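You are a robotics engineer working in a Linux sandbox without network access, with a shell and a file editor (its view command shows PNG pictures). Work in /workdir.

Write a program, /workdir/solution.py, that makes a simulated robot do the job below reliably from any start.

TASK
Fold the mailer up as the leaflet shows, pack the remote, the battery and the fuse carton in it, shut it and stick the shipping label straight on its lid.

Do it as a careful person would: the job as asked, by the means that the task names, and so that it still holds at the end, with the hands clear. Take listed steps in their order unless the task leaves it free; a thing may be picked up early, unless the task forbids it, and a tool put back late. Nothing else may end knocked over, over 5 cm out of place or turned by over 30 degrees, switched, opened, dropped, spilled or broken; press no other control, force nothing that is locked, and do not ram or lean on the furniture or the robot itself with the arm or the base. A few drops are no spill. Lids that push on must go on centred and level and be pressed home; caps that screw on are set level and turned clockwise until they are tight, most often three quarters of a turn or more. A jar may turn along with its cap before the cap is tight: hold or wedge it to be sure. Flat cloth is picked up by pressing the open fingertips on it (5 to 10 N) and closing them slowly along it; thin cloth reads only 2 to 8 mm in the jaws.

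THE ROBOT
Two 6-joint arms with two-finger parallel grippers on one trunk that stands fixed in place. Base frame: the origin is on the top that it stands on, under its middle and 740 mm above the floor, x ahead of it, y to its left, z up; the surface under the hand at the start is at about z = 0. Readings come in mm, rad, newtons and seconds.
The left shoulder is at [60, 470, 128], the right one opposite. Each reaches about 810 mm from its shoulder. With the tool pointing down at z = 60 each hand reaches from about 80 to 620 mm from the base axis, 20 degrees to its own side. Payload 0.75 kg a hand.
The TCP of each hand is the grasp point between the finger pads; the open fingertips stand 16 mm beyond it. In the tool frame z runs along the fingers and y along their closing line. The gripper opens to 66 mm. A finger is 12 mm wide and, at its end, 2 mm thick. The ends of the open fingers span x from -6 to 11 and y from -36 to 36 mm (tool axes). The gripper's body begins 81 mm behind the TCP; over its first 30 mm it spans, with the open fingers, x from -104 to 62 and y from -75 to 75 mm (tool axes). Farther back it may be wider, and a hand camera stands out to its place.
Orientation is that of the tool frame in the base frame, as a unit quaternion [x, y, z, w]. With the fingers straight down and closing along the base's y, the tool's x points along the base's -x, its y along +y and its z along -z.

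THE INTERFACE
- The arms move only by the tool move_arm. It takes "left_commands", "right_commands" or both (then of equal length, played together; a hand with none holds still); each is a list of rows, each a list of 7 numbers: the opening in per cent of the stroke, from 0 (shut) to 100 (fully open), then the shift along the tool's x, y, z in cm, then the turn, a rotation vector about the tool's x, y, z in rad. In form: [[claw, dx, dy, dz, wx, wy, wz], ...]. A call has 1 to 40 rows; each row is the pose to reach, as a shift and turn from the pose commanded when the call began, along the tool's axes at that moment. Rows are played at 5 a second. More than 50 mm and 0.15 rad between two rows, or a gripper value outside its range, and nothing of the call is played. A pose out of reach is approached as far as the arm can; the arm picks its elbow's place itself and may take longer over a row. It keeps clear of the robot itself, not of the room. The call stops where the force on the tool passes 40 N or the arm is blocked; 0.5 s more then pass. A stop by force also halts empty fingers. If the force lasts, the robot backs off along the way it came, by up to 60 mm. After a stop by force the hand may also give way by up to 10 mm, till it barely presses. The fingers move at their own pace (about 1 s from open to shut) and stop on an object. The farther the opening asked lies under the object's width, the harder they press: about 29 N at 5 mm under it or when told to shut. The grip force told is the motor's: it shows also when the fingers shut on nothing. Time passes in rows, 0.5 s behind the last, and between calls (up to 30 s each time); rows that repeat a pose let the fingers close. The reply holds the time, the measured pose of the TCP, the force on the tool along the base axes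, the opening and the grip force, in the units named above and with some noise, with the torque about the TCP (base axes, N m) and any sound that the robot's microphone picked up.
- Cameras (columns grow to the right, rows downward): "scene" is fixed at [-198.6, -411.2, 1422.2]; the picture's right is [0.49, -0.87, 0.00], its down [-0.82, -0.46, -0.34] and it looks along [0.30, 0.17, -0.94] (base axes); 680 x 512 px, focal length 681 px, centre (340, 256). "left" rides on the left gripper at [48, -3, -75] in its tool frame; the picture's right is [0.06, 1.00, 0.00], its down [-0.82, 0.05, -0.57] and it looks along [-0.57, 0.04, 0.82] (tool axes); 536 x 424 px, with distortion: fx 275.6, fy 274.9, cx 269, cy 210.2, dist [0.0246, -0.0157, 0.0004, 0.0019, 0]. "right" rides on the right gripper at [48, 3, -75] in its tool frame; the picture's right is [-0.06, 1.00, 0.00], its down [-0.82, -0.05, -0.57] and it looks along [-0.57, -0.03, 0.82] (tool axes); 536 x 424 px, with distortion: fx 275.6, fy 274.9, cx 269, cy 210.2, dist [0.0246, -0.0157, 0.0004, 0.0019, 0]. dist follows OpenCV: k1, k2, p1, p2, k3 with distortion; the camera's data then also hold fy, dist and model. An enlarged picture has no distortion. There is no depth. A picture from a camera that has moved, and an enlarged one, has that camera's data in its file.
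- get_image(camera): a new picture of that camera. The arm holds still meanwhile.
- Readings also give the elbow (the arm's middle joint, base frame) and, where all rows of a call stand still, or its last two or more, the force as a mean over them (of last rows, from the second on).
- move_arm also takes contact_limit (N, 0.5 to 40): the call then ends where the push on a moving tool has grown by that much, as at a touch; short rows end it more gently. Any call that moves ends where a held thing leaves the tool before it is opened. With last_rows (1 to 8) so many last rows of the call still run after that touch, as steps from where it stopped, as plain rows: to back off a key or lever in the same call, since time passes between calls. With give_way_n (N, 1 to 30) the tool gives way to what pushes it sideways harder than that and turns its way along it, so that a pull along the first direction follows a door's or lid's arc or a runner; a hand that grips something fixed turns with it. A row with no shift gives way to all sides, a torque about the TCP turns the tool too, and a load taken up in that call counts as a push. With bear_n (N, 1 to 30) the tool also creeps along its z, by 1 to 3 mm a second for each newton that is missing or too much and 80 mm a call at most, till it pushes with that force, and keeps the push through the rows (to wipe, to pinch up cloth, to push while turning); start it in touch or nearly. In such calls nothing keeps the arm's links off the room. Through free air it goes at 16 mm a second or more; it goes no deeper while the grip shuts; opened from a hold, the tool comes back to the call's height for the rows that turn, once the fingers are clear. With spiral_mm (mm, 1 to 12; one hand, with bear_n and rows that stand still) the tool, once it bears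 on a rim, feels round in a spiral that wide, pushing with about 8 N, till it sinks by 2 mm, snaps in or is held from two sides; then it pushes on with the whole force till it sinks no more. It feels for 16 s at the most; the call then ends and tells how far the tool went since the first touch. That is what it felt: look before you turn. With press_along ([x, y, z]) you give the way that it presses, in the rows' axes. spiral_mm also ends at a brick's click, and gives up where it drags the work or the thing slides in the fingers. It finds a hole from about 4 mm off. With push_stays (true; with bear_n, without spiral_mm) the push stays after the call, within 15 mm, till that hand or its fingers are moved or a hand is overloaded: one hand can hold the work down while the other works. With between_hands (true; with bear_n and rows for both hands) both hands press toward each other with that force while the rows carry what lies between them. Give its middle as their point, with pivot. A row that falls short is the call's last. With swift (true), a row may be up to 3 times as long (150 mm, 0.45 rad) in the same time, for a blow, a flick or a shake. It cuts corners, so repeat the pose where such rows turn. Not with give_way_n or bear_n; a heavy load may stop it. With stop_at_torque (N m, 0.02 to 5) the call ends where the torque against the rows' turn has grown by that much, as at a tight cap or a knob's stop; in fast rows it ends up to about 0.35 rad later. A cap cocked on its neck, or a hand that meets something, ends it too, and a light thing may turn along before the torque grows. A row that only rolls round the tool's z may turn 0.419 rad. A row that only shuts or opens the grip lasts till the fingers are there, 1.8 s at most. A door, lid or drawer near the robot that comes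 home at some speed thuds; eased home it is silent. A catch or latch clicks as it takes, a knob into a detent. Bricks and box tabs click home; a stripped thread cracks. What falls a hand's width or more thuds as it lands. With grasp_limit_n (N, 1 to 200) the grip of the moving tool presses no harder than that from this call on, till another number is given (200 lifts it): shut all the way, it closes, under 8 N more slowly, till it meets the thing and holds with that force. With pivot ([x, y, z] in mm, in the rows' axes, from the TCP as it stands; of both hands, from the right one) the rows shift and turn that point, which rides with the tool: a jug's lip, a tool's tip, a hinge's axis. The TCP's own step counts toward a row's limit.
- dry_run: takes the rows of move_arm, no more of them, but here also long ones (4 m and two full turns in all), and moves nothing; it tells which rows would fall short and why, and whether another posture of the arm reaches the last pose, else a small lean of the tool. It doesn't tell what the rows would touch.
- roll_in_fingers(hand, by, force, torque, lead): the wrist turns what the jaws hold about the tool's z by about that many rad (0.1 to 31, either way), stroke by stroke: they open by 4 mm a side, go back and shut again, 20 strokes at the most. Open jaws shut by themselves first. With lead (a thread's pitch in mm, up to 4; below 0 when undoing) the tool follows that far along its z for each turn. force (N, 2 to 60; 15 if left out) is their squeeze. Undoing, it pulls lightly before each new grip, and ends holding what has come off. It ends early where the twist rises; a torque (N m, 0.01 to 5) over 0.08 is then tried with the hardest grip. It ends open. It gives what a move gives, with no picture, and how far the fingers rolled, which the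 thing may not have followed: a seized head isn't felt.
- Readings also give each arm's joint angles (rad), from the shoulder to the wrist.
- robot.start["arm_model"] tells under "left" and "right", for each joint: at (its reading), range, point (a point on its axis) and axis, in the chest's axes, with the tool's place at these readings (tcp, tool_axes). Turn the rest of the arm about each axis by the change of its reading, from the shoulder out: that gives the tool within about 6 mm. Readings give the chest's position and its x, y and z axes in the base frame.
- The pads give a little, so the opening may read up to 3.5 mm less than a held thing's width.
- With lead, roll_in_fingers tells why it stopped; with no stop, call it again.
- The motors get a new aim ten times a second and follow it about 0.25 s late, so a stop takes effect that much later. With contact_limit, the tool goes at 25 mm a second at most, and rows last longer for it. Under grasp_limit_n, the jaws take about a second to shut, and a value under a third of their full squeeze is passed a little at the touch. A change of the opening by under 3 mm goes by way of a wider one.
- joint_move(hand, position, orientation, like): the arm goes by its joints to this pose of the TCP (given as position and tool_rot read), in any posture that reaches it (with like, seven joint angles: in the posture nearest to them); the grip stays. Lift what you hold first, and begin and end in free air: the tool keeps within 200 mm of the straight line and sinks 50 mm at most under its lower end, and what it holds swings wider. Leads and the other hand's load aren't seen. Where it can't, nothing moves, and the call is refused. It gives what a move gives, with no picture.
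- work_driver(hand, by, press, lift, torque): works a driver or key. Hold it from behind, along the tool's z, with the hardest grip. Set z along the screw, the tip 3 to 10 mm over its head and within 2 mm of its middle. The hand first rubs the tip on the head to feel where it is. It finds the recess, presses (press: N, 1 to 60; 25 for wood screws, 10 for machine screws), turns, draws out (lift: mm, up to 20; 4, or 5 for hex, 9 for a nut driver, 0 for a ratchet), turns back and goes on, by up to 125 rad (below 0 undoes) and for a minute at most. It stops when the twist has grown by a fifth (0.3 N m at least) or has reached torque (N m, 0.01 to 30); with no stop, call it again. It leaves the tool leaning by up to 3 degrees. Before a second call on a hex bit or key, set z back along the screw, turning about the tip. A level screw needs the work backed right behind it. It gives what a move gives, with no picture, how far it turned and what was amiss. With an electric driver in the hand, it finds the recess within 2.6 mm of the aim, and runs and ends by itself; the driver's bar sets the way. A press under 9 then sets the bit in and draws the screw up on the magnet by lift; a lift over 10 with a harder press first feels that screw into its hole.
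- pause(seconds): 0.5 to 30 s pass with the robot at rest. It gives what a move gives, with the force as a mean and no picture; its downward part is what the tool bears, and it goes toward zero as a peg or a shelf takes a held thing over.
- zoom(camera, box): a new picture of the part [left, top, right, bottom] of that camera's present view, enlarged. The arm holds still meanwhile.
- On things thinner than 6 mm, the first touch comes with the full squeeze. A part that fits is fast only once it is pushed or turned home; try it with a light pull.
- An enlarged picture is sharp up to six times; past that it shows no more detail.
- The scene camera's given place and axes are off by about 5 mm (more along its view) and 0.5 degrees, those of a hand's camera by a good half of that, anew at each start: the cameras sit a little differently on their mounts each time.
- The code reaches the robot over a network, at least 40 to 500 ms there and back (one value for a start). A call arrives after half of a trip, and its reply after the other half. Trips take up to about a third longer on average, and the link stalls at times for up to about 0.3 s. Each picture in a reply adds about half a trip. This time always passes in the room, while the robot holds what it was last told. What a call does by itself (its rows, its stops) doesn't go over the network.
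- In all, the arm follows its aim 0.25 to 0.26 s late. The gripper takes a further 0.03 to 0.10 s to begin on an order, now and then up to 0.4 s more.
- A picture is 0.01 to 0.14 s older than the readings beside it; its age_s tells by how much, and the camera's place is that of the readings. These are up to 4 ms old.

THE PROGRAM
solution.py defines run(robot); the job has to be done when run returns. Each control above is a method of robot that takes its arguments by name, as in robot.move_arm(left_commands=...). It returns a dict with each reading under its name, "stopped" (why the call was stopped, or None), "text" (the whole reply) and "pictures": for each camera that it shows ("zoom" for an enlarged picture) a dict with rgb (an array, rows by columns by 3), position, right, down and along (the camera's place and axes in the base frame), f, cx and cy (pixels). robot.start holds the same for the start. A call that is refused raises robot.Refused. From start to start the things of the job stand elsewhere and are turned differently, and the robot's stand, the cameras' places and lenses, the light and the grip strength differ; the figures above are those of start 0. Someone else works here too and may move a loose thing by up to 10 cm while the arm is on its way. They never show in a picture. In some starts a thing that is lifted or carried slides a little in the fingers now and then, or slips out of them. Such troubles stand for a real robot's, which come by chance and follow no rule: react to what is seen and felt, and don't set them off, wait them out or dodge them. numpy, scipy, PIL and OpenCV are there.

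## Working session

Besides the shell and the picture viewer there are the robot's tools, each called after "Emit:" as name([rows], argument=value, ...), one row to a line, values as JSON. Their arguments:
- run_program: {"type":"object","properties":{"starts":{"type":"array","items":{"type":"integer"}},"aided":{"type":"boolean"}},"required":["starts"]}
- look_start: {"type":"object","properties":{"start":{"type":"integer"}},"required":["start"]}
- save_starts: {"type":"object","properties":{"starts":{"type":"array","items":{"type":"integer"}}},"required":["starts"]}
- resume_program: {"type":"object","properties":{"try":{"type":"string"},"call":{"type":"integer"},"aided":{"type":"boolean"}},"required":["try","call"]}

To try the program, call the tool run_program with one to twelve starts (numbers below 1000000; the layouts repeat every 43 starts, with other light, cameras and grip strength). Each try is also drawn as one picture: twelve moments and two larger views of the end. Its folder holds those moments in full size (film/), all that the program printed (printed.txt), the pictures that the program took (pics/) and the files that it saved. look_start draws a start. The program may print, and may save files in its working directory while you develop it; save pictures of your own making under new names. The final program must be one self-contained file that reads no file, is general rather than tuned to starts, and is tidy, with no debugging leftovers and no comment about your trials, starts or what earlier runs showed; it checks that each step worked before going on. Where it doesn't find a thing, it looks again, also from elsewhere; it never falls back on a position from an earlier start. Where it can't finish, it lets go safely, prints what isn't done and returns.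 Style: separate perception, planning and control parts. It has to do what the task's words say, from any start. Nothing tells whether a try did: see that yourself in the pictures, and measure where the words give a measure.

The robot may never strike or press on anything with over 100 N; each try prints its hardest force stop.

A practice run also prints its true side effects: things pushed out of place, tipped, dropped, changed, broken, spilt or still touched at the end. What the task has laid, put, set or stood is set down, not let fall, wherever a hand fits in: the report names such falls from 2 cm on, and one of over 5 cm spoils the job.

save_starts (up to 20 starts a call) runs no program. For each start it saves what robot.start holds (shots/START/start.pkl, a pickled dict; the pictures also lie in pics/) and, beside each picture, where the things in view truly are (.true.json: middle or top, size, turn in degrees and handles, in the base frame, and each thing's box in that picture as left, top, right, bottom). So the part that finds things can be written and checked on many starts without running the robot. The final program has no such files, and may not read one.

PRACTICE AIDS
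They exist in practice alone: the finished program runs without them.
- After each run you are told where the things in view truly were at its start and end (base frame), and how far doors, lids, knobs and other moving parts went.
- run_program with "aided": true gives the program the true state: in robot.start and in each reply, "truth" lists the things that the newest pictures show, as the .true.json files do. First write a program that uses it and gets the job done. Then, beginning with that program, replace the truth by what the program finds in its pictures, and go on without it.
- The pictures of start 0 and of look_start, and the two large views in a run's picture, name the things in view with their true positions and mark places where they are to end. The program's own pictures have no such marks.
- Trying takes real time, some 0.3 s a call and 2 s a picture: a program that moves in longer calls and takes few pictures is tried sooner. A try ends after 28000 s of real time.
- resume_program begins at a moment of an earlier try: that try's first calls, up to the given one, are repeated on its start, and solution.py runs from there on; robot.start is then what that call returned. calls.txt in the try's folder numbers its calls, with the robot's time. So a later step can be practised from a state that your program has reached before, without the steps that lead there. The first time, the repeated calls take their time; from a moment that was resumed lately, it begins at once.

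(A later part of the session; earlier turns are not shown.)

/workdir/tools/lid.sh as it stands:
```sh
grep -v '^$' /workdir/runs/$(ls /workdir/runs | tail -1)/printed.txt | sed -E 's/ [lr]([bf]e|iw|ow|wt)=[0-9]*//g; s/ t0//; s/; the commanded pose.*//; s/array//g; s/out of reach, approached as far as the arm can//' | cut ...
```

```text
truly, at the start (base frame, mm): mailer middle [178.0, -126.0, 2.0], turned 152.0 degrees; remote middle [367.0, -450.0, 8.0], turned 20.0 degrees; mailer inside top [176.0, -130.0, 3.0], turned 152.0 degrees; battery middle [232.0, -427.0, 8.0], turned -34.0 degrees; fuse carton middle [633.0, -272.0, 8.0], turned 61.0 degrees; shipping label middle [38.0, 272.0, 75.0], turned 166.0 degrees; mailer left lid wing middle [189.0, -345.0, 2.0], turned to 0.0 degrees (shut 90.0, open 0.0); mailer left back ear middle [241.0, -266.0, 2.0], turned to 0.0 degrees (shut 90.0, open 0.0); mailer left inner wall middle [364.0, -226.0, 2.0], turned to 0.0 degrees (shut 90.0, open 0.0); mailer left wall top middle [330.0, -208.0, 2.0], turned to 0.0 degrees (shut 90.0, open 0.0); mailer left outer wall middle [296.0, -190.0, 2.0], turned to -0.0 degrees (shut 90.0, open 0.0); mailer lid middle [89.0, -292.0, 2.0], turned to -0.0 degrees (shut 90.0, open 0.0); mailer tuck flap middle [47.0, -370.0, 2.0], turned to -0.0 degrees (shut 90.0, open 0.0); mailer back wall middle [133.0, -210.0, 2.0], turned to -0.0 degrees (shut 90.0, open 0.0); mailer left front ear middle [329.0, -102.0, 2.0], turned to -0.0 degrees (shut 90.0, open 0.0)
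truly, at the end (base frame, mm): mailer middle [313.0, -110.0, 2.0], turned -147.0 degrees; remote middle [361.0, -79.0, 11.0], turned 34.0 degrees; mailer inside top [316.0, -113.0, 3.0], turned -147.0 degrees; battery middle [267.0, -146.0, 11.0], turned 36.0 degrees; fuse carton middle [312.0, -116.0, 11.0], turned 33.0 degrees; shipping label middle [302.0, -136.0, 72.0], turned -148.0 degrees; mailer left wall top middle [394.0, -58.0, 72.0], turned to 94.3 degrees (shut 90.0, open 0.0); mailer left front ear middle [374.0, -28.0, 38.0], turned to 89.5 degrees (shut 90.0, open 0.0); mailer right wall top middle [233.0, -161.0, 72.0], turned to 93.5 degrees (shut 90.0, open 0.0); mailer right back ear middle [252.0, -191.0, 38.0], turned to 89.5 degrees (shut 90.0, open 0.0); mailer front wall middle [280.0, -57.0, 37.0], turned to 85.1 degrees (shut 90.0, open 0.0); mailer tuck flap middle [285.0, -65.0, 36.0], turned to 81.7 degrees (shut 90.0, open 0.0); mailer left outer wall middle [396.0, -57.0, 37.0], turned to 89.6 degrees (shut 90.0, open 0.0); mailer back wall middle [347.0, -162.0, 37.0], turned to 85.0 degrees (shut 90.0, open 0.0); mailer left inner wall middle [390.0, -60.0, 37.0], turned to 85.1 degrees (shut 90.0, open 0.0); mailer left lid wing middle [390.0, -71.0, 44.0], turned to 93.7 degrees (shut 90.0, open 0.0)
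truly, parts that move: mailer left lid wing turns from 90 (shut) to 0 (open) degrees: 0 at the start, 0 to 171.2 on the way, 93.7 at the end; mailer left back ear turns from 90 (shut) to 0 (open) degrees: 0 at the start, -6.7 to 139.3 on the way, 89.5 at the end; mailer left inner wall turns from 90 (shut) to 0 (open) degrees: 0 at the start, -0.2 to 98.4 on the way, 85.1 at the end; mailer left wall top turns from 90 (shut) to 0 (open) degrees: 0 at the start, -0.4 to 98.4 on the way, 94.3 at the end; mailer left outer wall turns from 90 (shut) to 0 (open) degrees: -0 at the start, -0.6 to 90.4 on the way, 89.6 at the end; mailer lid turns from 90 (shut) to 0 (open) degrees: -0 at the start, -19.8 to 97.3 on the way, 97.3 at the end; mailer tuck flap turns from 90 (shut) to 0 (open) degrees: -0 at the start, -2 to 109.6 on the way, 81.7 at the end; mailer back wall turns from 90 (shut) to 0 (open) degrees: -0 at the start, -0.1 to 91.1 on the way, 85 at the end

start 209: the program ran to its end; ended at 716 s after 311 calls; force stops 1, the hardest at 40 N; side effects: none; picture: runs/040_start209/film.png
truly, at the start (base frame, mm): mailer middle [179.0, -173.0, 2.0], turned 144.0 degrees; remote middle [497.0, -215.0, 8.0], turned 28.0 degrees; mailer inside top [176.0, -177.0, 3.0], turned 144.0 degrees; battery middle [500.0, -485.0, 8.0], turned -133.0 degrees; fuse carton middle [302.0, -454.0, 8.0], turned 156.0 degrees; shipping label middle [39.0, 200.0, 75.0], turned 140.0 degrees; mailer left inner wall middle [349.0, -298.0, 2.0], turned to 0.0 degrees (shut 90.0, open 0.0); mailer left back ear middle [222.0, -320.0, 2.0], turned to 0.0 degrees (shut 90.0, open 0.0); mailer left wall top middle [318.0, -275.0, 2.0], turned to 0.0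 degrees (shut 90.0, open 0.0); mailer left lid wing middle [160.0, -392.0, 2.0], turned to 0.0 degrees (shut 90.0, open 0.0); mailer left outer wall middle [287.0, -252.0, 2.0], turned to -0.0 degrees (shut 90.0, open 0.0); mailer left front ear middle [332.0, -170.0, 2.0], turned to -0.0 degrees (shut 90.0, open 0.0); mailer back wall middle [123.0, -250.0, 2.0], turned to -0.0 degrees (shut 90.0, open 0.0); mailer lid middle [68.0, -325.0, 2.0], turned to -0.0 degrees (shut 90.0, open 0.0)
truly, at the end (base frame, mm): mailer middle [281.0, -162.0, 2.0], turned -69.0 degrees; remote middle [636.0, -295.0, 8.0], turned -31.0 degrees; mailer inside top [285.0, -161.0, 3.0], turned -69.0 degrees; battery middle [500.0, -485.0, 8.0], turned -133.0 degrees; fuse carton middle [306.0, -559.0, 8.0], turned 120.0 degrees; shipping label middle [39.0, 200.0, 75.0], turned 140.0 degrees; mailer left lid wing middle [305.0, -32.0, 130.0], turned to 0.3 degrees (shut 90.0, open 0.0); mailer right lid wing middle [383.0, -245.0, 130.0], turned to 9.2 degrees (shut 90.0, open 0.0); mailer left wall top middle [247.0, -74.0, 73.0], turned to 83.8 degrees (shut 90.0, open 0.0); mailer right wall top middle [316.0, -251.0, 73.0], turned to 81.2 degrees (shut 90.0, open 0.0); mailer tuck flap middle [359.0, -133.0, 217.0], turned to -12.0 degrees (shut 90.0, open 0.0); mailer left outer wall middle [246.0, -70.0, 37.0], turned to 89.6 degrees (shut 90.0, open 0.0); mailer right outer wall middle [317.0, -254.0, 37.0], turned to 89.6 degrees (shut 90.0, open 0.0); mailer left back ear middle [280.0, -61.0, 38.0], turned to 89.5 degrees (shut 90.0, open 0.0); mailer left inner wall middle [249.0, -77.0, 38.0], turned to 95.6 degrees (shut 90.0, open 0.0); mailer right back ear middle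 [348.0, -239.0, 38.0], turned to 89.5 degrees (shut 90.0, open 0.0)
truly, parts that move: mailer left inner wall turns from 90 (shut) to 0 (open) degrees: 0 at the start, 0 to 98.6 on the way, 95.6 at the end; mailer left back ear turns from 90 (shut) to 0 (open) degrees: 0 at the start, -6.8 to 139.8 on the way, 89.5 at the end; mailer left wall top turns from 90 (shut) to 0 (open) degrees: 0 at the start, -0.3 to 96.6 on the way, 83.8 at the end; mailer left lid wing turns from 90 (shut) to 0 (open) degrees: 0 at the start, 0 to 0.4 on the way, 0.3 at the end; mailer left outer wall turns from 90 (shut) to 0 (open) degrees: -0 at the start, -2.4 to 90.4 on the way, 89.6 at the end; mailer left front ear turns from 90 (shut) to 0 (open) degrees: -0 at the start, -21.8 to 147.9 on the way, 89.5 at the end; mailer back wall turns from 90 (shut) to 0 (open) degrees: -0 at the start, -0.1 to 90.4 on the way, 85.4 at the end; mailer lid turns from 90 (shut) to 0 (open) degrees: -0 at the start, -0.5 to 9.6 on the way, -0.1 at the end
Stopped: this kept failing: fold wing left. Not done: folding the mailer, packing the items, shutting the lid, sticking the label on, checking the parcel.

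start 190: the program ran to its end; ended at 984 s after 408 calls; force stops 0; side effects: none; picture: runs/040_start190/film.png
truly, at the start (base frame, mm): mailer middle [396.0, 79.0, 2.0], turned 62.0 degrees; remote middle [336.0, 508.0, 8.0], turned -92.0 degrees; mailer inside top [393.0, 81.0, 3.0], turned 62.0 degrees; battery middle [323.0, 333.0, 8.0], turned 101.0 degrees; fuse carton middle [380.0, 409.0, 8.0], turned 5.0 degrees; shipping label middle [335.0, -268.0, 75.0], turned -97.0 degrees; label feeder middle [377.0, -273.0, 38.0], turned -97.0 degrees; leaflet middle [576.0, -269.0, 133.0], turned -95.0 degrees; mailer right lid wing middle [285.0, 267.0, 2.0], turned to 0.0 degrees (shut 90.0, open 0.0); mailer right back ear middle [371.0, 230.0, 2.0], turned to 0.0 degrees (shut 90.0, open 0.0); mailer tuck flap middle [152.0, 209.0, 2.0], turned to -0.0 degrees (shut 90.0, open 0.0); mailer lid middle [231.0, 167.0, 2.0], turned to -0.0 degrees (shut 90.0, open 0.0); mailer right inner wall middle [496.0, 265.0, 2.0], turned to 0.0 degrees (shut 90.0, open 0.0); mailer right wall top middle [478.0, 231.0, 2.0], turned to 0.0 degrees (shut 90.0, open 0.0); mailer right outer wall middle [459.0, 197.0, 2.0], turned to -0.0 degrees (shut 90.0, open 0.0); mailer back wall middle [313.0, 123.0, 2.0], turned to -0.0 degrees (shut 90.0, open 0.0)
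truly, at the end (base frame, mm): mailer middle [312.0, 64.0, 2.0], turned -84.0 degrees; remote middle [313.0, 116.0, 11.0], turned 95.0 degrees; mailer inside top [316.0, 64.0, 3.0], turned -84.0 degrees; battery middle [320.0, 7.0, 11.0], turned -81.0 degrees; fuse carton middle [316.0, 59.0, 11.0], turned -84.0 degrees; shipping label middle [329.0, 45.0, 72.0], turned -84.0 degrees; mailer left wall top middle [302.0, 158.0, 73.0], turned to 86.7 degrees (shut 90.0, open 0.0); mailer right wall top middle [322.0, -31.0, 73.0], turned to 83.5 degrees (shut 90.0, open 0.0); label feeder middle [377.0, -273.0, 38.0], turned -97.0 degrees; mailer left outer wall middle [302.0, 162.0, 37.0], turned to 89.6 degrees (shut 90.0, open 0.0); mailer right outer wall middle [322.0, -34.0, 37.0], turned to 89.6 degrees (shut 90.0, open 0.0); mailer right lid wing middle [331.0, -22.0, 43.0], turned to 89.2 degrees (shut 90.0, open 0.0); mailer left back ear middle [339.0, 162.0, 38.0], turned to 89.5 degrees (shut 90.0, open 0.0); mailer left lid wing middle [314.0, 148.0, 44.0], turned to 95.9 degrees (shut 90.0, open 0.0); mailer right back ear middle [358.0, -27.0, 38.0], turned to 89.5 degrees (shut 90.0, open 0.0); mailer left inner wall middle [303.0, 154.0, 38.0], turned to 92.7 degrees (shut 90.0, open 0.0)
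truly, parts that move: mailer right lid wing turns from 90 (shut) to 0 (open) degrees: 0 at the start, 0 to 160 on the way, 89.2 at the end; mailer right back ear turns from 90 (shut) to 0 (open) degrees: 0 at the start, -11.2 to 133.6 on the way, 89.5 at the end; mailer tuck flap turns from 90 (shut) to 0 (open) degrees: -0 at the start, -36.2 to 106.3 on the way, 80.4 at the end; mailer lid turns from 90 (shut) to 0 (open) degrees: -0 at the start, -19 to 98.4 on the way, 98.4 at the end; mailer right inner wall turns from 90 (shut) to 0 (open) degrees: 0 at the start, 0 to 109.3 on the way, 95.9 at the end; mailer right wall top turns from 90 (shut) to 0 (open) degrees: 0 at the start, -0.4 to 99.4 on the way, 83.5 at the end; mailer right outer wall turns from 90 (shut) to 0 (open) degrees: -0 at the start, -0.8 to 90.4 on the way, 89.6 at the end; mailer back wall turns from 90 (shut) to 0 (open) degrees: -0 at the start, -0 to 91.1 on the way, 84 at the end

start 212: the program ran to its end; ended at 965 s after 418 calls; force stops 0; side effects: none; picture: runs/040_start212/film.png
truly, at the start (base frame, mm): mailer middle [256.0, 51.0, 2.0], turned -76.0 degrees; remote middle [390.0, 364.0, 8.0], turned -70.0 degrees; mailer inside top [260.0, 52.0, 3.0], turned -76.0 degrees; battery middle [114.0, 325.0, 8.0], turned 29.0 degrees; fuse carton middle [259.0, 515.0, 8.0], turned 90.0 degrees; shipping label middle [247.0, -270.0, 75.0], turned -121.0 degrees; mailer right outer wall middle [289.0, -79.0, 2.0], turned to -0.0 degrees (shut 90.0, open 0.0); mailer back wall middle [348.0, 74.0, 2.0], turned to -0.0 degrees (shut 90.0, open 0.0); mailer right back ear middle [376.0, -44.0, 2.0], turned to 0.0 degrees (shut 90.0, open 0.0);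 mailer right wall top middle [298.0, -117.0, 2.0], turned to 0.0 degrees (shut 90.0, open 0.0); mailer front wall middle [165.0, 28.0, 2.0], turned to 0.0 degrees (shut 90.0, open 0.0); mailer right front ear middle [195.0, -89.0, 2.0], turned to -0.0 degrees (shut 90.0, open 0.0); mailer right inner wall middle [307.0, -154.0, 2.0], turned to 0.0 degrees (shut 90.0, open 0.0); mailer lid middle [438.0, 96.0, 2.0], turned to -0.0 degrees (shut 90.0, open 0.0); mailer right lid wing middle [465.0, -14.0, 2.0], turned to 0.0 degrees (shut 90.0, open 0.0); mailer left outer wall middle [224.0, 181.0, 2.0], turned to -0.0 degrees (shut 90.0, open 0.0)
truly, at the end (base frame, mm): mailer middle [281.0, 75.0, 2.0], turned -98.0 degrees; remote middle [295.0, 125.0, 11.0], turned 82.0 degrees; mailer inside top [285.0, 75.0, 3.0], turned -98.0 degrees; battery middle [275.0, 17.0, 11.0], turned -96.0 degrees; fuse carton middle [282.0, 70.0, 11.0], turned -98.0 degrees; shipping label middle [293.0, 59.0, 72.0], turned -98.0 degrees; mailer right wall top middle [268.0, -19.0, 72.0], turned to 93.8 degrees (shut 90.0, open 0.0); mailer left wall top middle [294.0, 170.0, 72.0], turned to 91.8 degrees (shut 90.0, open 0.0); mailer right lid wing middle [278.0, -12.0, 43.0], turned to 89.2 degrees (shut 90.0, open 0.0); mailer right outer wall middle [267.0, -22.0, 37.0], turned to 89.6 degrees (shut 90.0, open 0.0); mailer left outer wall middle [294.0, 173.0, 37.0], turned to 89.6 degrees (shut 90.0, open 0.0); mailer right back ear middle [303.0, -24.0, 38.0], turned to 89.5 degrees (shut 90.0, open 0.0); mailer left lid wing middle [301.0, 158.0, 44.0], turned to 94.6 degrees (shut 90.0, open 0.0); mailer left back ear middle [329.0, 165.0, 38.0], turned to 89.5 degrees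 (shut 90.0, open 0.0); mailer right inner wall middle [268.0, -15.0, 37.0], turned to 85.6 degrees (shut 90.0, open 0.0); mailer left inner wall middle [293.0, 166.0, 37.0], turned to 87.6 degrees (shut 90.0, open 0.0)
truly, parts that move: mailer right outer wall turns from 90 (shut) to 0 (open) degrees: -0 at the start, -1.6 to 90.4 on the way, 89.6 at the end; mailer back wall turns from 90 (shut) to 0 (open) degrees: -0 at the start, -0 to 91.1 on the way, 85 at the end; mailer right back ear turns from 90 (shut) to 0 (open) degrees: 0 at the start, -9.2 to 140.8 on the way, 89.5 at the end; mailer right wall top turns from 90 (shut) to 0 (open) degrees: 0 at the start, -0.4 to 99 on the way, 93.8 at the end; mailer front wall turns from 90 (shut) to 0 (open) degrees: 0 at the start, 0 to 144.9 on the way, 85 at the end; mailer right front ear turns from 90 (shut) to 0 (open) degrees: -0 at the start, -23 to 146.1 on the way, 89.5 at the end; mailer right inner wall turns from 90 (shut) to 0 (open) degrees: 0 at the start, -0.3 to 100.8 on the way, 85.6 at the end; mailer lid turns from 90 (shut) to 0 (open) degrees: -0 at the start, -19.5 to 97.4 on the way, 97.4 at the end

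start 205: the program ran to its end; ended at 821 s after 364 calls; force stops 0; side effects: none; picture: runs/040_start205/film.png
truly, at the start (base frame, mm): mailer middle [278.0, -169.0, 2.0], turned -117.0 degrees; remote middle [426.0, 122.0, 8.0], turned 121.0 degrees; mailer inside top [282.0, -171.0, 3.0], turned -117.0 degrees; battery middle [218.0, 151.0, 8.0], turned 120.0 degrees; fuse carton middle [317.0, 251.0, 8.0], turned -73.0 degrees; shipping label middle [254.0, -501.0, 75.0], turned -102.0 degrees; mailer left inner wall middle [374.0, 19.0, 2.0], turned to 0.0 degrees (shut 90.0, open 0.0); mailer left wall top middle [357.0, -15.0, 2.0], turned to 0.0 degrees (shut 90.0, open 0.0); mailer left outer wall middle [339.0, -50.0, 2.0], turned to -0.0 degrees (shut 90.0, open 0.0); mailer back wall middle [363.0, -212.0, 2.0], turned to -0.0 degrees (shut 90.0, open 0.0); mailer left front ear middle [251.0, -19.0, 2.0], turned to -0.0 degrees (shut 90.0, open 0.0); mailer right back ear middle [306.0, -320.0, 2.0], turned to 0.0 degrees (shut 90.0, open 0.0); mailer lid middle [445.0, -255.0, 2.0], turned to -0.0 degrees (shut 90.0, open 0.0); mailer right lid wing middle [393.0, -356.0, 2.0], turned to 0.0 degrees (shut 90.0, open 0.0); mailer right outer wall middle [217.0, -289.0, 2.0], turned to -0.0 degrees (shut 90.0, open 0.0); mailer right wall top middle [200.0, -323.0, 2.0], turned to 0.0 degrees (shut 90.0, open 0.0)
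truly, at the end (base frame, mm): mailer middle [312.0, -1.0, 2.0], turned -81.0 degrees; remote middle [311.0, 50.0, 11.0], turned -81.0 degrees; mailer inside top [316.0, 0.0, 3.0], turned -81.0 degrees; battery middle [322.0, -57.0, 11.0], turned 100.0 degrees; fuse carton middle [316.0, -7.0, 11.0], turned 99.0 degrees; shipping label middle [254.0, -501.0, 75.0], turned -102.0 degrees; mailer left lid wing middle [305.0, 87.0, 95.0], turned to 88.2 degrees (shut 90.0, open 0.0); mailer right lid wing middle [331.0, -85.0, 95.0], turned to 92.2 degrees (shut 90.0, open 0.0); mailer right wall top middle [326.0, -95.0, 73.0], turned to 81.3 degrees (shut 90.0, open 0.0); mailer left wall top middle [297.0, 93.0, 72.0], turned to 93.0 degrees (shut 90.0, open 0.0); mailer right outer wall middle [327.0, -98.0, 37.0], turned to 89.6 degrees (shut 90.0, open 0.0); mailer left outer wall middle [297.0, 97.0, 37.0], turned to 89.6 degrees (shut 90.0, open 0.0); mailer right back ear middle [361.0, -89.0, 38.0], turned to 89.5 degrees (shut 90.0, open 0.0); mailer right inner wall middle [326.0, -91.0, 39.0], turned to 98.1 degrees (shut 90.0, open 0.0); mailer left back ear middle [333.0, 99.0, 38.0], turned to 89.5 degrees (shut 90.0, open 0.0); mailer tuck flap middle [268.0, -7.0, 142.0], turned to 68.3 degrees (shut 90.0, open 0.0)
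truly, parts that move: mailer left inner wall turns from 90 (shut) to 0 (open) degrees: 0 at the start, 0 to 100.5 on the way, 86.4 at the end; mailer left wall top turns from 90 (shut) to 0 (open) degrees: 0 at the start, 0 to 99.3 on the way, 93 at the end; mailer left outer wall turns from 90 (shut) to 0 (open) degrees: -0 at the start, -0 to 90.4 on the way, 89.6 at the end; mailer back wall turns from 90 (shut) to 0 (open) degrees: -0 at the start, -0 to 91.1 on the way, 84.8 at the end; mailer left front ear turns from 90 (shut) to 0 (open) degrees: -0 at the start, -7.2 to 148.9 on the way, 89.5 at the end; mailer right back ear turns from 90 (shut) to 0 (open) degrees: 0 at the start, -11.2 to 134.4 on the way, 89.5 at the end; mailer lid turns from 90 (shut) to 0 (open) degrees: -0 at the start, -42.4 to 90.1 on the way, 49.7 at the end; mailer right lid wing turns from 90 (shut) to 0 (open) degrees: 0 at the start, 0 to 167.7 on the way, 92.2 at the end
Stopped: this kept failing: tuck in left. Not done: shutting the lid, sticking the label on, checking the parcel.

start 172: the program ran to its end; ended at 1001 s after 436 calls; force stops 0; side effects: none; picture: runs/040_start172/film.png
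truly, at the start (base frame, mm): mailer middle [290.0, -92.0, 2.0], turned 45.0 degrees; remote middle [264.0, 201.0, 8.0], turned -106.0 degrees; mailer inside top [287.0, -89.0, 3.0], turned 45.0 degrees; battery middle [27.0, 209.0, 8.0], turned 26.0 degrees; fuse carton middle [316.0, 294.0, 8.0], turned 125.0 degrees; shipping label middle [231.0, -466.0, 75.0], turned -107.0 degrees; mailer right back ear middle [309.0, 60.0, 2.0], turned to 0.0 degrees (shut 90.0, open 0.0); mailer right lid wing middle [236.0, 121.0, 2.0], turned to 0.0 degrees (shut 90.0, open 0.0); mailer right wall top middle [411.0, 31.0, 2.0], turned to 0.0 degrees (shut 90.0, open 0.0); mailer right inner wall middle [438.0, 59.0, 2.0], turned to 0.0 degrees (shut 90.0, open 0.0); mailer right outer wall middle [384.0, 4.0, 2.0], turned to -0.0 degrees (shut 90.0, open 0.0); mailer back wall middle [223.0, -25.0, 2.0], turned to -0.0 degrees (shut 90.0, open 0.0); mailer front wall middle [357.0, -158.0, 2.0], turned to 0.0 degrees (shut 90.0, open 0.0); mailer lid middle [156.0, 40.0, 2.0], turned to -0.0 degrees (shut 90.0, open 0.0); mailer left front ear middle [271.0, -244.0, 2.0], turned to -0.0 degrees (shut 90.0, open 0.0); mailer right front ear middle [441.0, -71.0, 2.0], turned to -0.0 degrees (shut 90.0, open 0.0)
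truly, at the end (base frame, mm): mailer middle [298.0, 30.0, 2.0], turned -92.0 degrees; remote middle [306.0, 79.0, 11.0], turned -91.0 degrees; mailer inside top [302.0, 29.0, 3.0], turned -92.0 degrees; battery middle [300.0, -28.0, 11.0], turned 90.0 degrees; fuse carton middle [303.0, 23.0, 11.0], turned 88.0 degrees; shipping label middle [231.0, -466.0, 75.0], turned -107.0 degrees; mailer right wall top middle [294.0, -66.0, 72.0], turned to 94.5 degrees (shut 90.0, open 0.0); mailer left wall top middle [302.0, 125.0, 73.0], turned to 80.4 degrees (shut 90.0, open 0.0); mailer right outer wall middle [294.0, -69.0, 37.0], turned to 89.7 degrees (shut 90.0, open 0.0); mailer right lid wing middle [303.0, -58.0, 43.0], turned to 89.2 degrees (shut 90.0, open 0.0); mailer left outer wall middle [302.0, 128.0, 37.0], turned to 89.6 degrees (shut 90.0, open 0.0); mailer right back ear middle [329.0, -67.0, 38.0], turned to 89.5 degrees (shut 90.0, open 0.0); mailer left lid wing middle [310.0, 114.0, 44.0], turned to 95.4 degrees (shut 90.0, open 0.0); mailer left back ear middle [337.0, 123.0, 38.0], turned to 89.5 degrees (shut 90.0, open 0.0); mailer right inner wall middle [294.0, -62.0, 37.0], turned to 84.9 degrees (shut 90.0, open 0.0); mailer left inner wall middle [302.0, 121.0, 39.0], turned to 98.9 degrees (shut 90.0, open 0.0)
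truly, parts that move: mailer right back ear turns from 90 (shut) to 0 (open) degrees: 0 at the start, -10.9 to 138 on the way, 89.5 at the end; mailer right lid wing turns from 90 (shut) to 0 (open) degrees: 0 at the start, 0 to 159.8 on the way, 89.2 at the end; mailer right wall top turns from 90 (shut) to 0 (open) degrees: 0 at the start, -0.3 to 98.6 on the way, 94.5 at the end; mailer right inner wall turns from 90 (shut) to 0 (open) degrees: 0 at the start, 0 to 99 on the way, 84.9 at the end; mailer right outer wall turns from 90 (shut) to 0 (open) degrees: -0 at the start, -0.2 to 90.4 on the way, 89.7 at the end; mailer back wall turns from 90 (shut) to 0 (open) degrees: -0 at the start, -0.2 to 91.1 on the way, 85.2 at the end; mailer front wall turns from 90 (shut) to 0 (open) degrees: 0 at the start, 0 to 142.8 on the way, 86.5 at the end; mailer lid turns from 90 (shut) to 0 (open) degrees: -0 at the start, -18.9 to 97.2 on the way, 97.1 at the end
Stopped: this kept failing: look at the label. Not done: sticking the label on, checking the parcel.

start 174: the program ran to its end; ended at 912 s after 429 calls; force stops 0; side effects: none; picture: runs/040_start174/film.png
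truly, at the start (base frame, mm): mailer middle [287.0, -5.0, 2.0], turned 161.0 degrees; remote middle [152.0, 259.0, 8.0], turned 167.0 degrees; mailer inside top [285.0, -9.0, 3.0], turned 161.0 degrees; battery middle [331.0, 201.0, 8.0], turned 122.0 degrees; fuse carton middle [355.0, 378.0, 8.0], turned -112.0 degrees; shipping label middle [232.0, -490.0, 75.0], turned -55.0 degrees; mailer left outer wall middle [413.0, -49.0, 2.0], turned to -0.0 degrees (shut 90.0, open 0.0); mailer left back ear middle [371.0, -133.0, 2.0], turned to 0.0 degrees (shut 90.0, open 0.0); mailer left wall top middle [450.0, -62.0, 2.0], turned to 0.0 degrees (shut 90.0, open 0.0); mailer back wall middle [255.0, -94.0, 2.0], turned to -0.0 degrees (shut 90.0, open 0.0); mailer left front ear middle [432.0, 43.0, 2.0], turned to -0.0 degrees (shut 90.0, open 0.0); mailer front wall middle [318.0, 84.0, 2.0], turned to 0.0 degrees (shut 90.0, open 0.0); mailer left inner wall middle [486.0, -74.0, 2.0], turned to 0.0 degrees (shut 90.0, open 0.0); mailer left lid wing middle [332.0, -219.0, 2.0], turned to 0.0 degrees (shut 90.0, open 0.0); mailer lid middle [225.0, -182.0, 2.0], turned to -0.0 degrees (shut 90.0, open 0.0); mailer right back ear middle [141.0, -53.0, 2.0], turned to 0.0 degrees (shut 90.0, open 0.0)
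truly, at the end (base frame, mm): shipping label middle [232.0, -490.0, 75.0], turned -55.0 degrees; mailer left wall top middle [307.0, 111.0, 73.0], turned to 81.3 degrees (shut 90.0, open 0.0); mailer right wall top middle [327.0, -79.0, 72.0], turned to 94.0 degrees (shut 90.0, open 0.0); mailer left outer wall middle [306.0, 114.0, 37.0], turned to 89.6 degrees (shut 90.0, open 0.0); mailer left inner wall middle [307.0, 107.0, 39.0], turned to 98.1 degrees (shut 90.0, open 0.0); mailer right outer wall middle [328.0, -82.0, 37.0], turned to 89.6 degrees (shut 90.0, open 0.0); mailer right lid wing middle [335.0, -70.0, 43.0], turned to 89.2 degrees (shut 90.0, open 0.0); mailer right back ear middle [363.0, -75.0, 38.0], turned to 89.5 degrees (shut 90.0, open 0.0); mailer left front ear middle [272.0, 107.0, 37.0], turned to 89.5 degrees (shut 90.0, open 0.0); mailer right inner wall middle [327.0, -75.0, 37.0], turned to 85.4 degrees (shut 90.0, open 0.0); mailer lid middle [325.0, 17.0, 70.0], turned to 97.2 degrees (shut 90.0, open 0.0); mailer back wall middle [379.0, 23.0, 37.0], turned to 85.1 degrees (shut 90.0, open 0.0); mailer tuck flap middle [265.0, 10.0, 36.0], turned to 81.8 degrees (shut 90.0, open 0.0); mailer front wall middle [256.0, 9.0, 37.0], turned to 86.3 degrees (shut 90.0, open 0.0); label feeder middle [267.0, -465.0, 38.0], turned -55.0 degrees; leaflet middle [591.0, -482.0, 133.0], turned -100.0 degrees
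truly, parts that move: mailer left outer wall turns from 90 (shut) to 0 (open) degrees: -0 at the start, -0 to 90.4 on the way, 89.6 at the end; mailer left back ear turns from 90 (shut) to 0 (open) degrees: 0 at the start, -0.9 to 140.7 on the way, 89.5 at the end; mailer left wall top turns from 90 (shut) to 0 (open) degrees: 0 at the start, 0 to 90.5 on the way, 81.3 at the end; mailer back wall turns from 90 (shut) to 0 (open) degrees: -0 at the start, -0 to 91.1 on the way, 85.1 at the end; mailer left front ear turns from 90 (shut) to 0 (open) degrees: -0 at the start, -7 to 147.9 on the way, 89.5 at the end; mailer front wall turns from 90 (shut) to 0 (open) degrees: 0 at the start, 0 to 143.8 on the way, 86.3 at the end; mailer left inner wall turns from 90 (shut) to 0 (open) degrees: 0 at the start, 0 to 101.7 on the way, 98.1 at the end; mailer left lid wing turns from 90 (shut) to 0 (open) degrees: 0 at the start, 0 to 171.6 on the way, 94.4 at the end
Stopped: this kept failing: look at the label. Not done: sticking the label on, checking the parcel.

start 189: the program ran to its end; ended at 825 s after 356 calls; force stops 0; side effects: none; picture: runs/040_start189/film.png
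truly, at the start (base frame, mm): mailer middle [300.0, -77.0, 2.0], turned -91.0 degrees; remote middle [434.0, 131.0, 8.0], turned 85.0 degrees; mailer inside top [304.0, -77.0, 3.0], turned -91.0 degrees; battery middle [112.0, 278.0, 8.0], turned 72.0 degrees; fuse carton middle [391.0, 284.0, 8.0], turned 74.0 degrees; shipping label middle [246.0, -478.0, 75.0], turned -67.0 degrees; mailer front wall middle [205.0, -75.0, 2.0], turned to 0.0 degrees (shut 90.0, open 0.0); mailer right outer wall middle [297.0, -211.0, 2.0], turned to -0.0 degrees (shut 90.0, open 0.0); mailer right front ear middle [204.0, -197.0, 2.0], turned to -0.0 degrees (shut 90.0, open 0.0); mailer left inner wall middle [303.0, 134.0, 2.0], turned to 0.0 degrees (shut 90.0, open 0.0); mailer back wall middle [394.0, -79.0, 2.0], turned to -0.0 degrees (shut 90.0, open 0.0); mailer left wall top middle [302.0, 96.0, 2.0], turned to 0.0 degrees (shut 90.0, open 0.0); mailer right wall top middle [297.0, -250.0, 2.0], turned to 0.0 degrees (shut 90.0, open 0.0); mailer right back ear middle [391.0, -200.0, 2.0], turned to 0.0 degrees (shut 90.0, open 0.0); mailer left outer wall middle [302.0, 57.0, 2.0], turned to -0.0 degrees (shut 90.0, open 0.0); mailer left back ear middle [395.0, 43.0, 2.0], turned to 0.0 degrees (shut 90.0, open 0.0)
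truly, at the end (base frame, mm): mailer middle [292.0, 29.0, 2.0], turned -93.0 degrees; remote middle [303.0, 83.0, 11.0], turned -93.0 degrees; mailer inside top [296.0, 29.0, 3.0], turned -93.0 degrees; battery middle [293.0, -27.0, 11.0], turned -93.0 degrees; fuse carton middle [296.0, 27.0, 11.0], turned -94.0 degrees; shipping label middle [330.0, -183.0, 254.0], turned 62.0 degrees; mailer right wall top middle [288.0, -66.0, 72.0], turned to 94.5 degrees (shut 90.0, open 0.0); mailer left wall top middle [297.0, 124.0, 73.0], turned to 84.4 degrees (shut 90.0, open 0.0); mailer right lid wing middle [296.0, -59.0, 43.0], turned to 89.2 degrees (shut 90.0, open 0.0); mailer right outer wall middle [287.0, -69.0, 37.0], turned to 89.6 degrees (shut 90.0, open 0.0); mailer left outer wall middle [298.0, 128.0, 37.0], turned to 89.6 degrees (shut 90.0, open 0.0); mailer right back ear middle [323.0, -68.0, 38.0], turned to 89.5 degrees (shut 90.0, open 0.0); mailer left lid wing middle [305.0, 115.0, 44.0], turned to 91.3 degrees (shut 90.0, open 0.0); mailer left back ear middle [333.0, 122.0, 38.0], turned to 89.5 degrees (shut 90.0, open 0.0); mailer right inner wall middle [288.0, -62.0, 37.0], turned to 84.9 degrees (shut 90.0, open 0.0); mailer left inner wall middle [297.0, 120.0, 38.0], turned to 95.0 degrees (shut 90.0, open 0.0)
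truly, parts that move: mailer front wall turns from 90 (shut) to 0 (open) degrees: 0 at the start, 0 to 144.6 on the way, 85 at the end; mailer right outer wall turns from 90 (shut) to 0 (open) degrees: -0 at the start, -0.2 to 90.4 on the way, 89.6 at the end; mailer right front ear turns from 90 (shut) to 0 (open) degrees: -0 at the start, -22.3 to 149 on the way, 89.5 at the end; mailer left inner wall turns from 90 (shut) to 0 (open) degrees: 0 at the start, 0 to 98.7 on the way, 95 at the end; mailer back wall turns from 90 (shut) to 0 (open) degrees: -0 at the start, -0 to 91.1 on the way, 85.4 at the end; mailer left wall top turns from 90 (shut) to 0 (open) degrees: 0 at the start, 0 to 98.2 on the way, 84.4 at the end; mailer right wall top turns from 90 (shut) to 0 (open) degrees: 0 at the start, -0.3 to 99.3 on the way, 94.5 at the end; mailer right back ear turns from 90 (shut) to 0 (open) degrees: 0 at the start, -10.8 to 138.6 on the way, 89.5 at the end
Stopped: the label is not seen to lie straight on the lid. Not done: checking the parcel.

start 183: the program ran to its end; ended at 832 s after 363 calls; force stops 0; side effects: none; picture: runs/040_start183/film.png
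truly, at the start (base frame, mm): mailer middle [331.0, 98.0, 2.0], turned -115.0 degrees; remote middle [214.0, 365.0, 8.0], turned -79.0 degrees; mailer inside top [334.0, 97.0, 3.0], turned -115.0 degrees; battery middle [242.0, 473.0, 8.0], turned -89.0 degrees; fuse carton middle [424.0, 422.0, 8.0], turned 177.0 degrees; shipping label middle [230.0, -351.0, 75.0], turned -83.0 degrees; label feeder middle [272.0, -346.0, 38.0], turned -83.0 degrees; leaflet middle [588.0, -352.0, 133.0], turned -84.0 degrees; mailer left front ear middle [297.0, 248.0, 2.0], turned to -0.0 degrees (shut 90.0, open 0.0); mailer left inner wall middle [419.0, 290.0, 2.0], turned to 0.0 degrees (shut 90.0, open 0.0); mailer left wall top middle [403.0, 255.0, 2.0], turned to 0.0 degrees (shut 90.0, open 0.0); mailer left outer wall middle [387.0, 220.0, 2.0], turned to -0.0 degrees (shut 90.0, open 0.0); mailer front wall middle [245.0, 138.0, 2.0], turned to 0.0 degrees (shut 90.0, open 0.0); mailer left back ear middle [466.0, 169.0, 2.0], turned to 0.0 degrees (shut 90.0, open 0.0); mailer back wall middle [416.0, 59.0, 2.0], turned to -0.0 degrees (shut 90.0, open 0.0); mailer right lid wing middle [453.0, -83.0, 2.0], turned to 0.0 degrees (shut 90.0, open 0.0)
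truly, at the end (base frame, mm): mailer middle [286.0, 26.0, 2.0], turned -92.0 degrees; remote middle [295.0, 78.0, 11.0], turned 88.0 degrees; battery middle [288.0, -30.0, 11.0], turned 88.0 degrees; shipping label middle [288.0, 14.0, 72.0], turned 88.0 degrees; mailer right wall top middle [283.0, -69.0, 72.0], turned to 94.7 degrees (shut 90.0, open 0.0); mailer left wall top middle [289.0, 121.0, 73.0], turned to 83.3 degrees (shut 90.0, open 0.0); mailer right outer wall middle [283.0, -72.0, 37.0], turned to 89.6 degrees (shut 90.0, open 0.0); mailer right lid wing middle [292.0, -61.0, 43.0], turned to 89.2 degrees (shut 90.0, open 0.0); mailer right back ear middle [319.0, -70.0, 38.0], turned to 89.5 degrees (shut 90.0, open 0.0); mailer left outer wall middle [289.0, 125.0, 37.0], turned to 89.6 degrees (shut 90.0, open 0.0); mailer right inner wall middle [283.0, -65.0, 37.0], turned to 84.7 degrees (shut 90.0, open 0.0); mailer left lid wing middle [297.0, 111.0, 44.0], turned to 94.6 degrees (shut 90.0, open 0.0); mailer left back ear middle [325.0, 120.0, 38.0], turned to 89.5 degrees (shut 90.0, open 0.0); mailer right front ear middle [249.0, -68.0, 37.0], turned to 89.5 degrees (shut 90.0, open 0.0); mailer left inner wall middle [289.0, 118.0, 38.0], turned to 96.1 degrees (shut 90.0, open 0.0); label feeder middle [272.0, -346.0, 38.0], turned -83.0 degrees
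truly, parts that move: mailer left front ear turns from 90 (shut) to 0 (open) degrees: -0 at the start, -19.1 to 146.4 on the way, 89.5 at the end; mailer left inner wall turns from 90 (shut) to 0 (open) degrees: 0 at the start, 0 to 99.2 on the way, 96.1 at the end; mailer left wall top turns from 90 (shut) to 0 (open) degrees: 0 at the start, 0 to 94.5 on the way, 83.3 at the end; mailer left outer wall turns from 90 (shut) to 0 (open) degrees: -0 at the start, -0.8 to 90.4 on the way, 89.6 at the end; mailer front wall turns from 90 (shut) to 0 (open) degrees: 0 at the start, 0 to 143.4 on the way, 87.8 at the end; mailer left back ear turns from 90 (shut) to 0 (open) degrees: 0 at the start, -0.8 to 138.9 on the way, 89.5 at the end; mailer back wall turns from 90 (shut) to 0 (open) degrees: -0 at the start, -0 to 91.1 on the way, 85.2 at the end; mailer right lid wing turns from 90 (shut) to 0 (open) degrees: 0 at the start, 0 to 161.6 on the way, 89.2 at the end
```

```bash
cd /workdir; tail -22 runs/040_start185/out.txt | cut -c1-230 | sed 's/out of reach, approached as far as the arm can//'; for s in 172 174; do tail -16 runs/040_start$s/out.txt | cut -c1-200| sed 's/out of reach, approached as far as the arm can//' | uniq | head -7; done
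```

```text
  nudge battery -113
   >> 298 ["left hand : row 11 (row 11: the arm would meet the robot's body; short by 19.0 mm and 0.0 rad)"]
   >> 300 ["left hand : row 1 (row 1: the arm would meet the robot's body; short by 15.0 mm and 0.035 rad)"]
   >> 301 ["left hand : row 1 (row 1: the arm would meet the robot's body; short by 26.0 mm and 0.035 rad)"]
  #308 saw battery err(2,1,0.2)
  #310 saw battery err(2,-2,-0.0)
  nudge battery -111
   >> 315 ["left hand : row 1 (row 1: the arm would meet the robot's body; short by 4.0 mm and 0.0 rad)"]
   >> 316 ["left hand : row 1 (row 1: the arm would meet the robot's body; short by 16.0 mm and 0.017 rad)"]
   >> 317 ["left hand : row 1 (row 1: the arm would meet the robot's body; short by 26.0 mm and 0.017 rad)"]
  #324 saw battery err(2,-1,-0.2)
  #326 saw battery err(2,-2,-0.3)
  nudge battery -112
   >> 327 ["left hand : row 4 (row 4: the arm would meet the robot's body; short by 9.0 mm and 0.052 rad)"]
   >> 328 ["left hand : row 1 (row 1: the arm would meet the robot's body; short by 6.0 mm and 0.035 rad)"]
   >> 329 ["left hand : row 1 (row 1: the arm would meet the robot's body; short by 22.0 mm and 0.035 rad)"]
   >> 330 ["left hand : row 1 (row 1: the arm would meet the robot's body; short by 31.0 mm and 0.035 rad)"]
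   >> 331 ["left hand : row 2 (row 2: the arm would meet the robot's body; short by 3.0 mm and 0.035 rad)"]
   >> 332 ["left hand : row 1 (row 1: the arm would meet the robot's body; short by 4.0 mm and 0.017 rad)"]
  #335 saw battery err(1,-1,-0.1)
  GET CLEAR None
END 761s real 1589s F89 B84 L-19 T-10 oR90 rR81 iR98 beR90 feR90 wR87 oL90 rL83 iL96 beL90 feL90 wL95 | rem[-49   8  11] 0 t0 bat[-447  -73    8] -62 t0 fus[-383   55    8] 151 t0 shi[ 277 -177   75] -41 t0
  #415 948s (289,30,-92.6) d(-0,0,-0.1) T64 ERR(-1,-0,-0.1) wR-14 wL-20
@415 stick
  label fit (-2,2,-2.4)
  #418 saw label err(0,0,-0.3)
  label (-7, ('right', (50, -65, 0), 1))
   >> 420 ["right hand : row 3 (row 3: the arm would meet the robot's body; short by 13.0 mm and 0.0 rad)"]
   >> 421 ["right hand : row 1 (row 1: the arm would meet the robot's body; short by 27.0 mm and 0.0 rad)"]
  label fit None
  #352 saw label NONE
  label fit None
  #364 saw label NONE
  label fit None
  #375 saw label NONE
  label fit None
```

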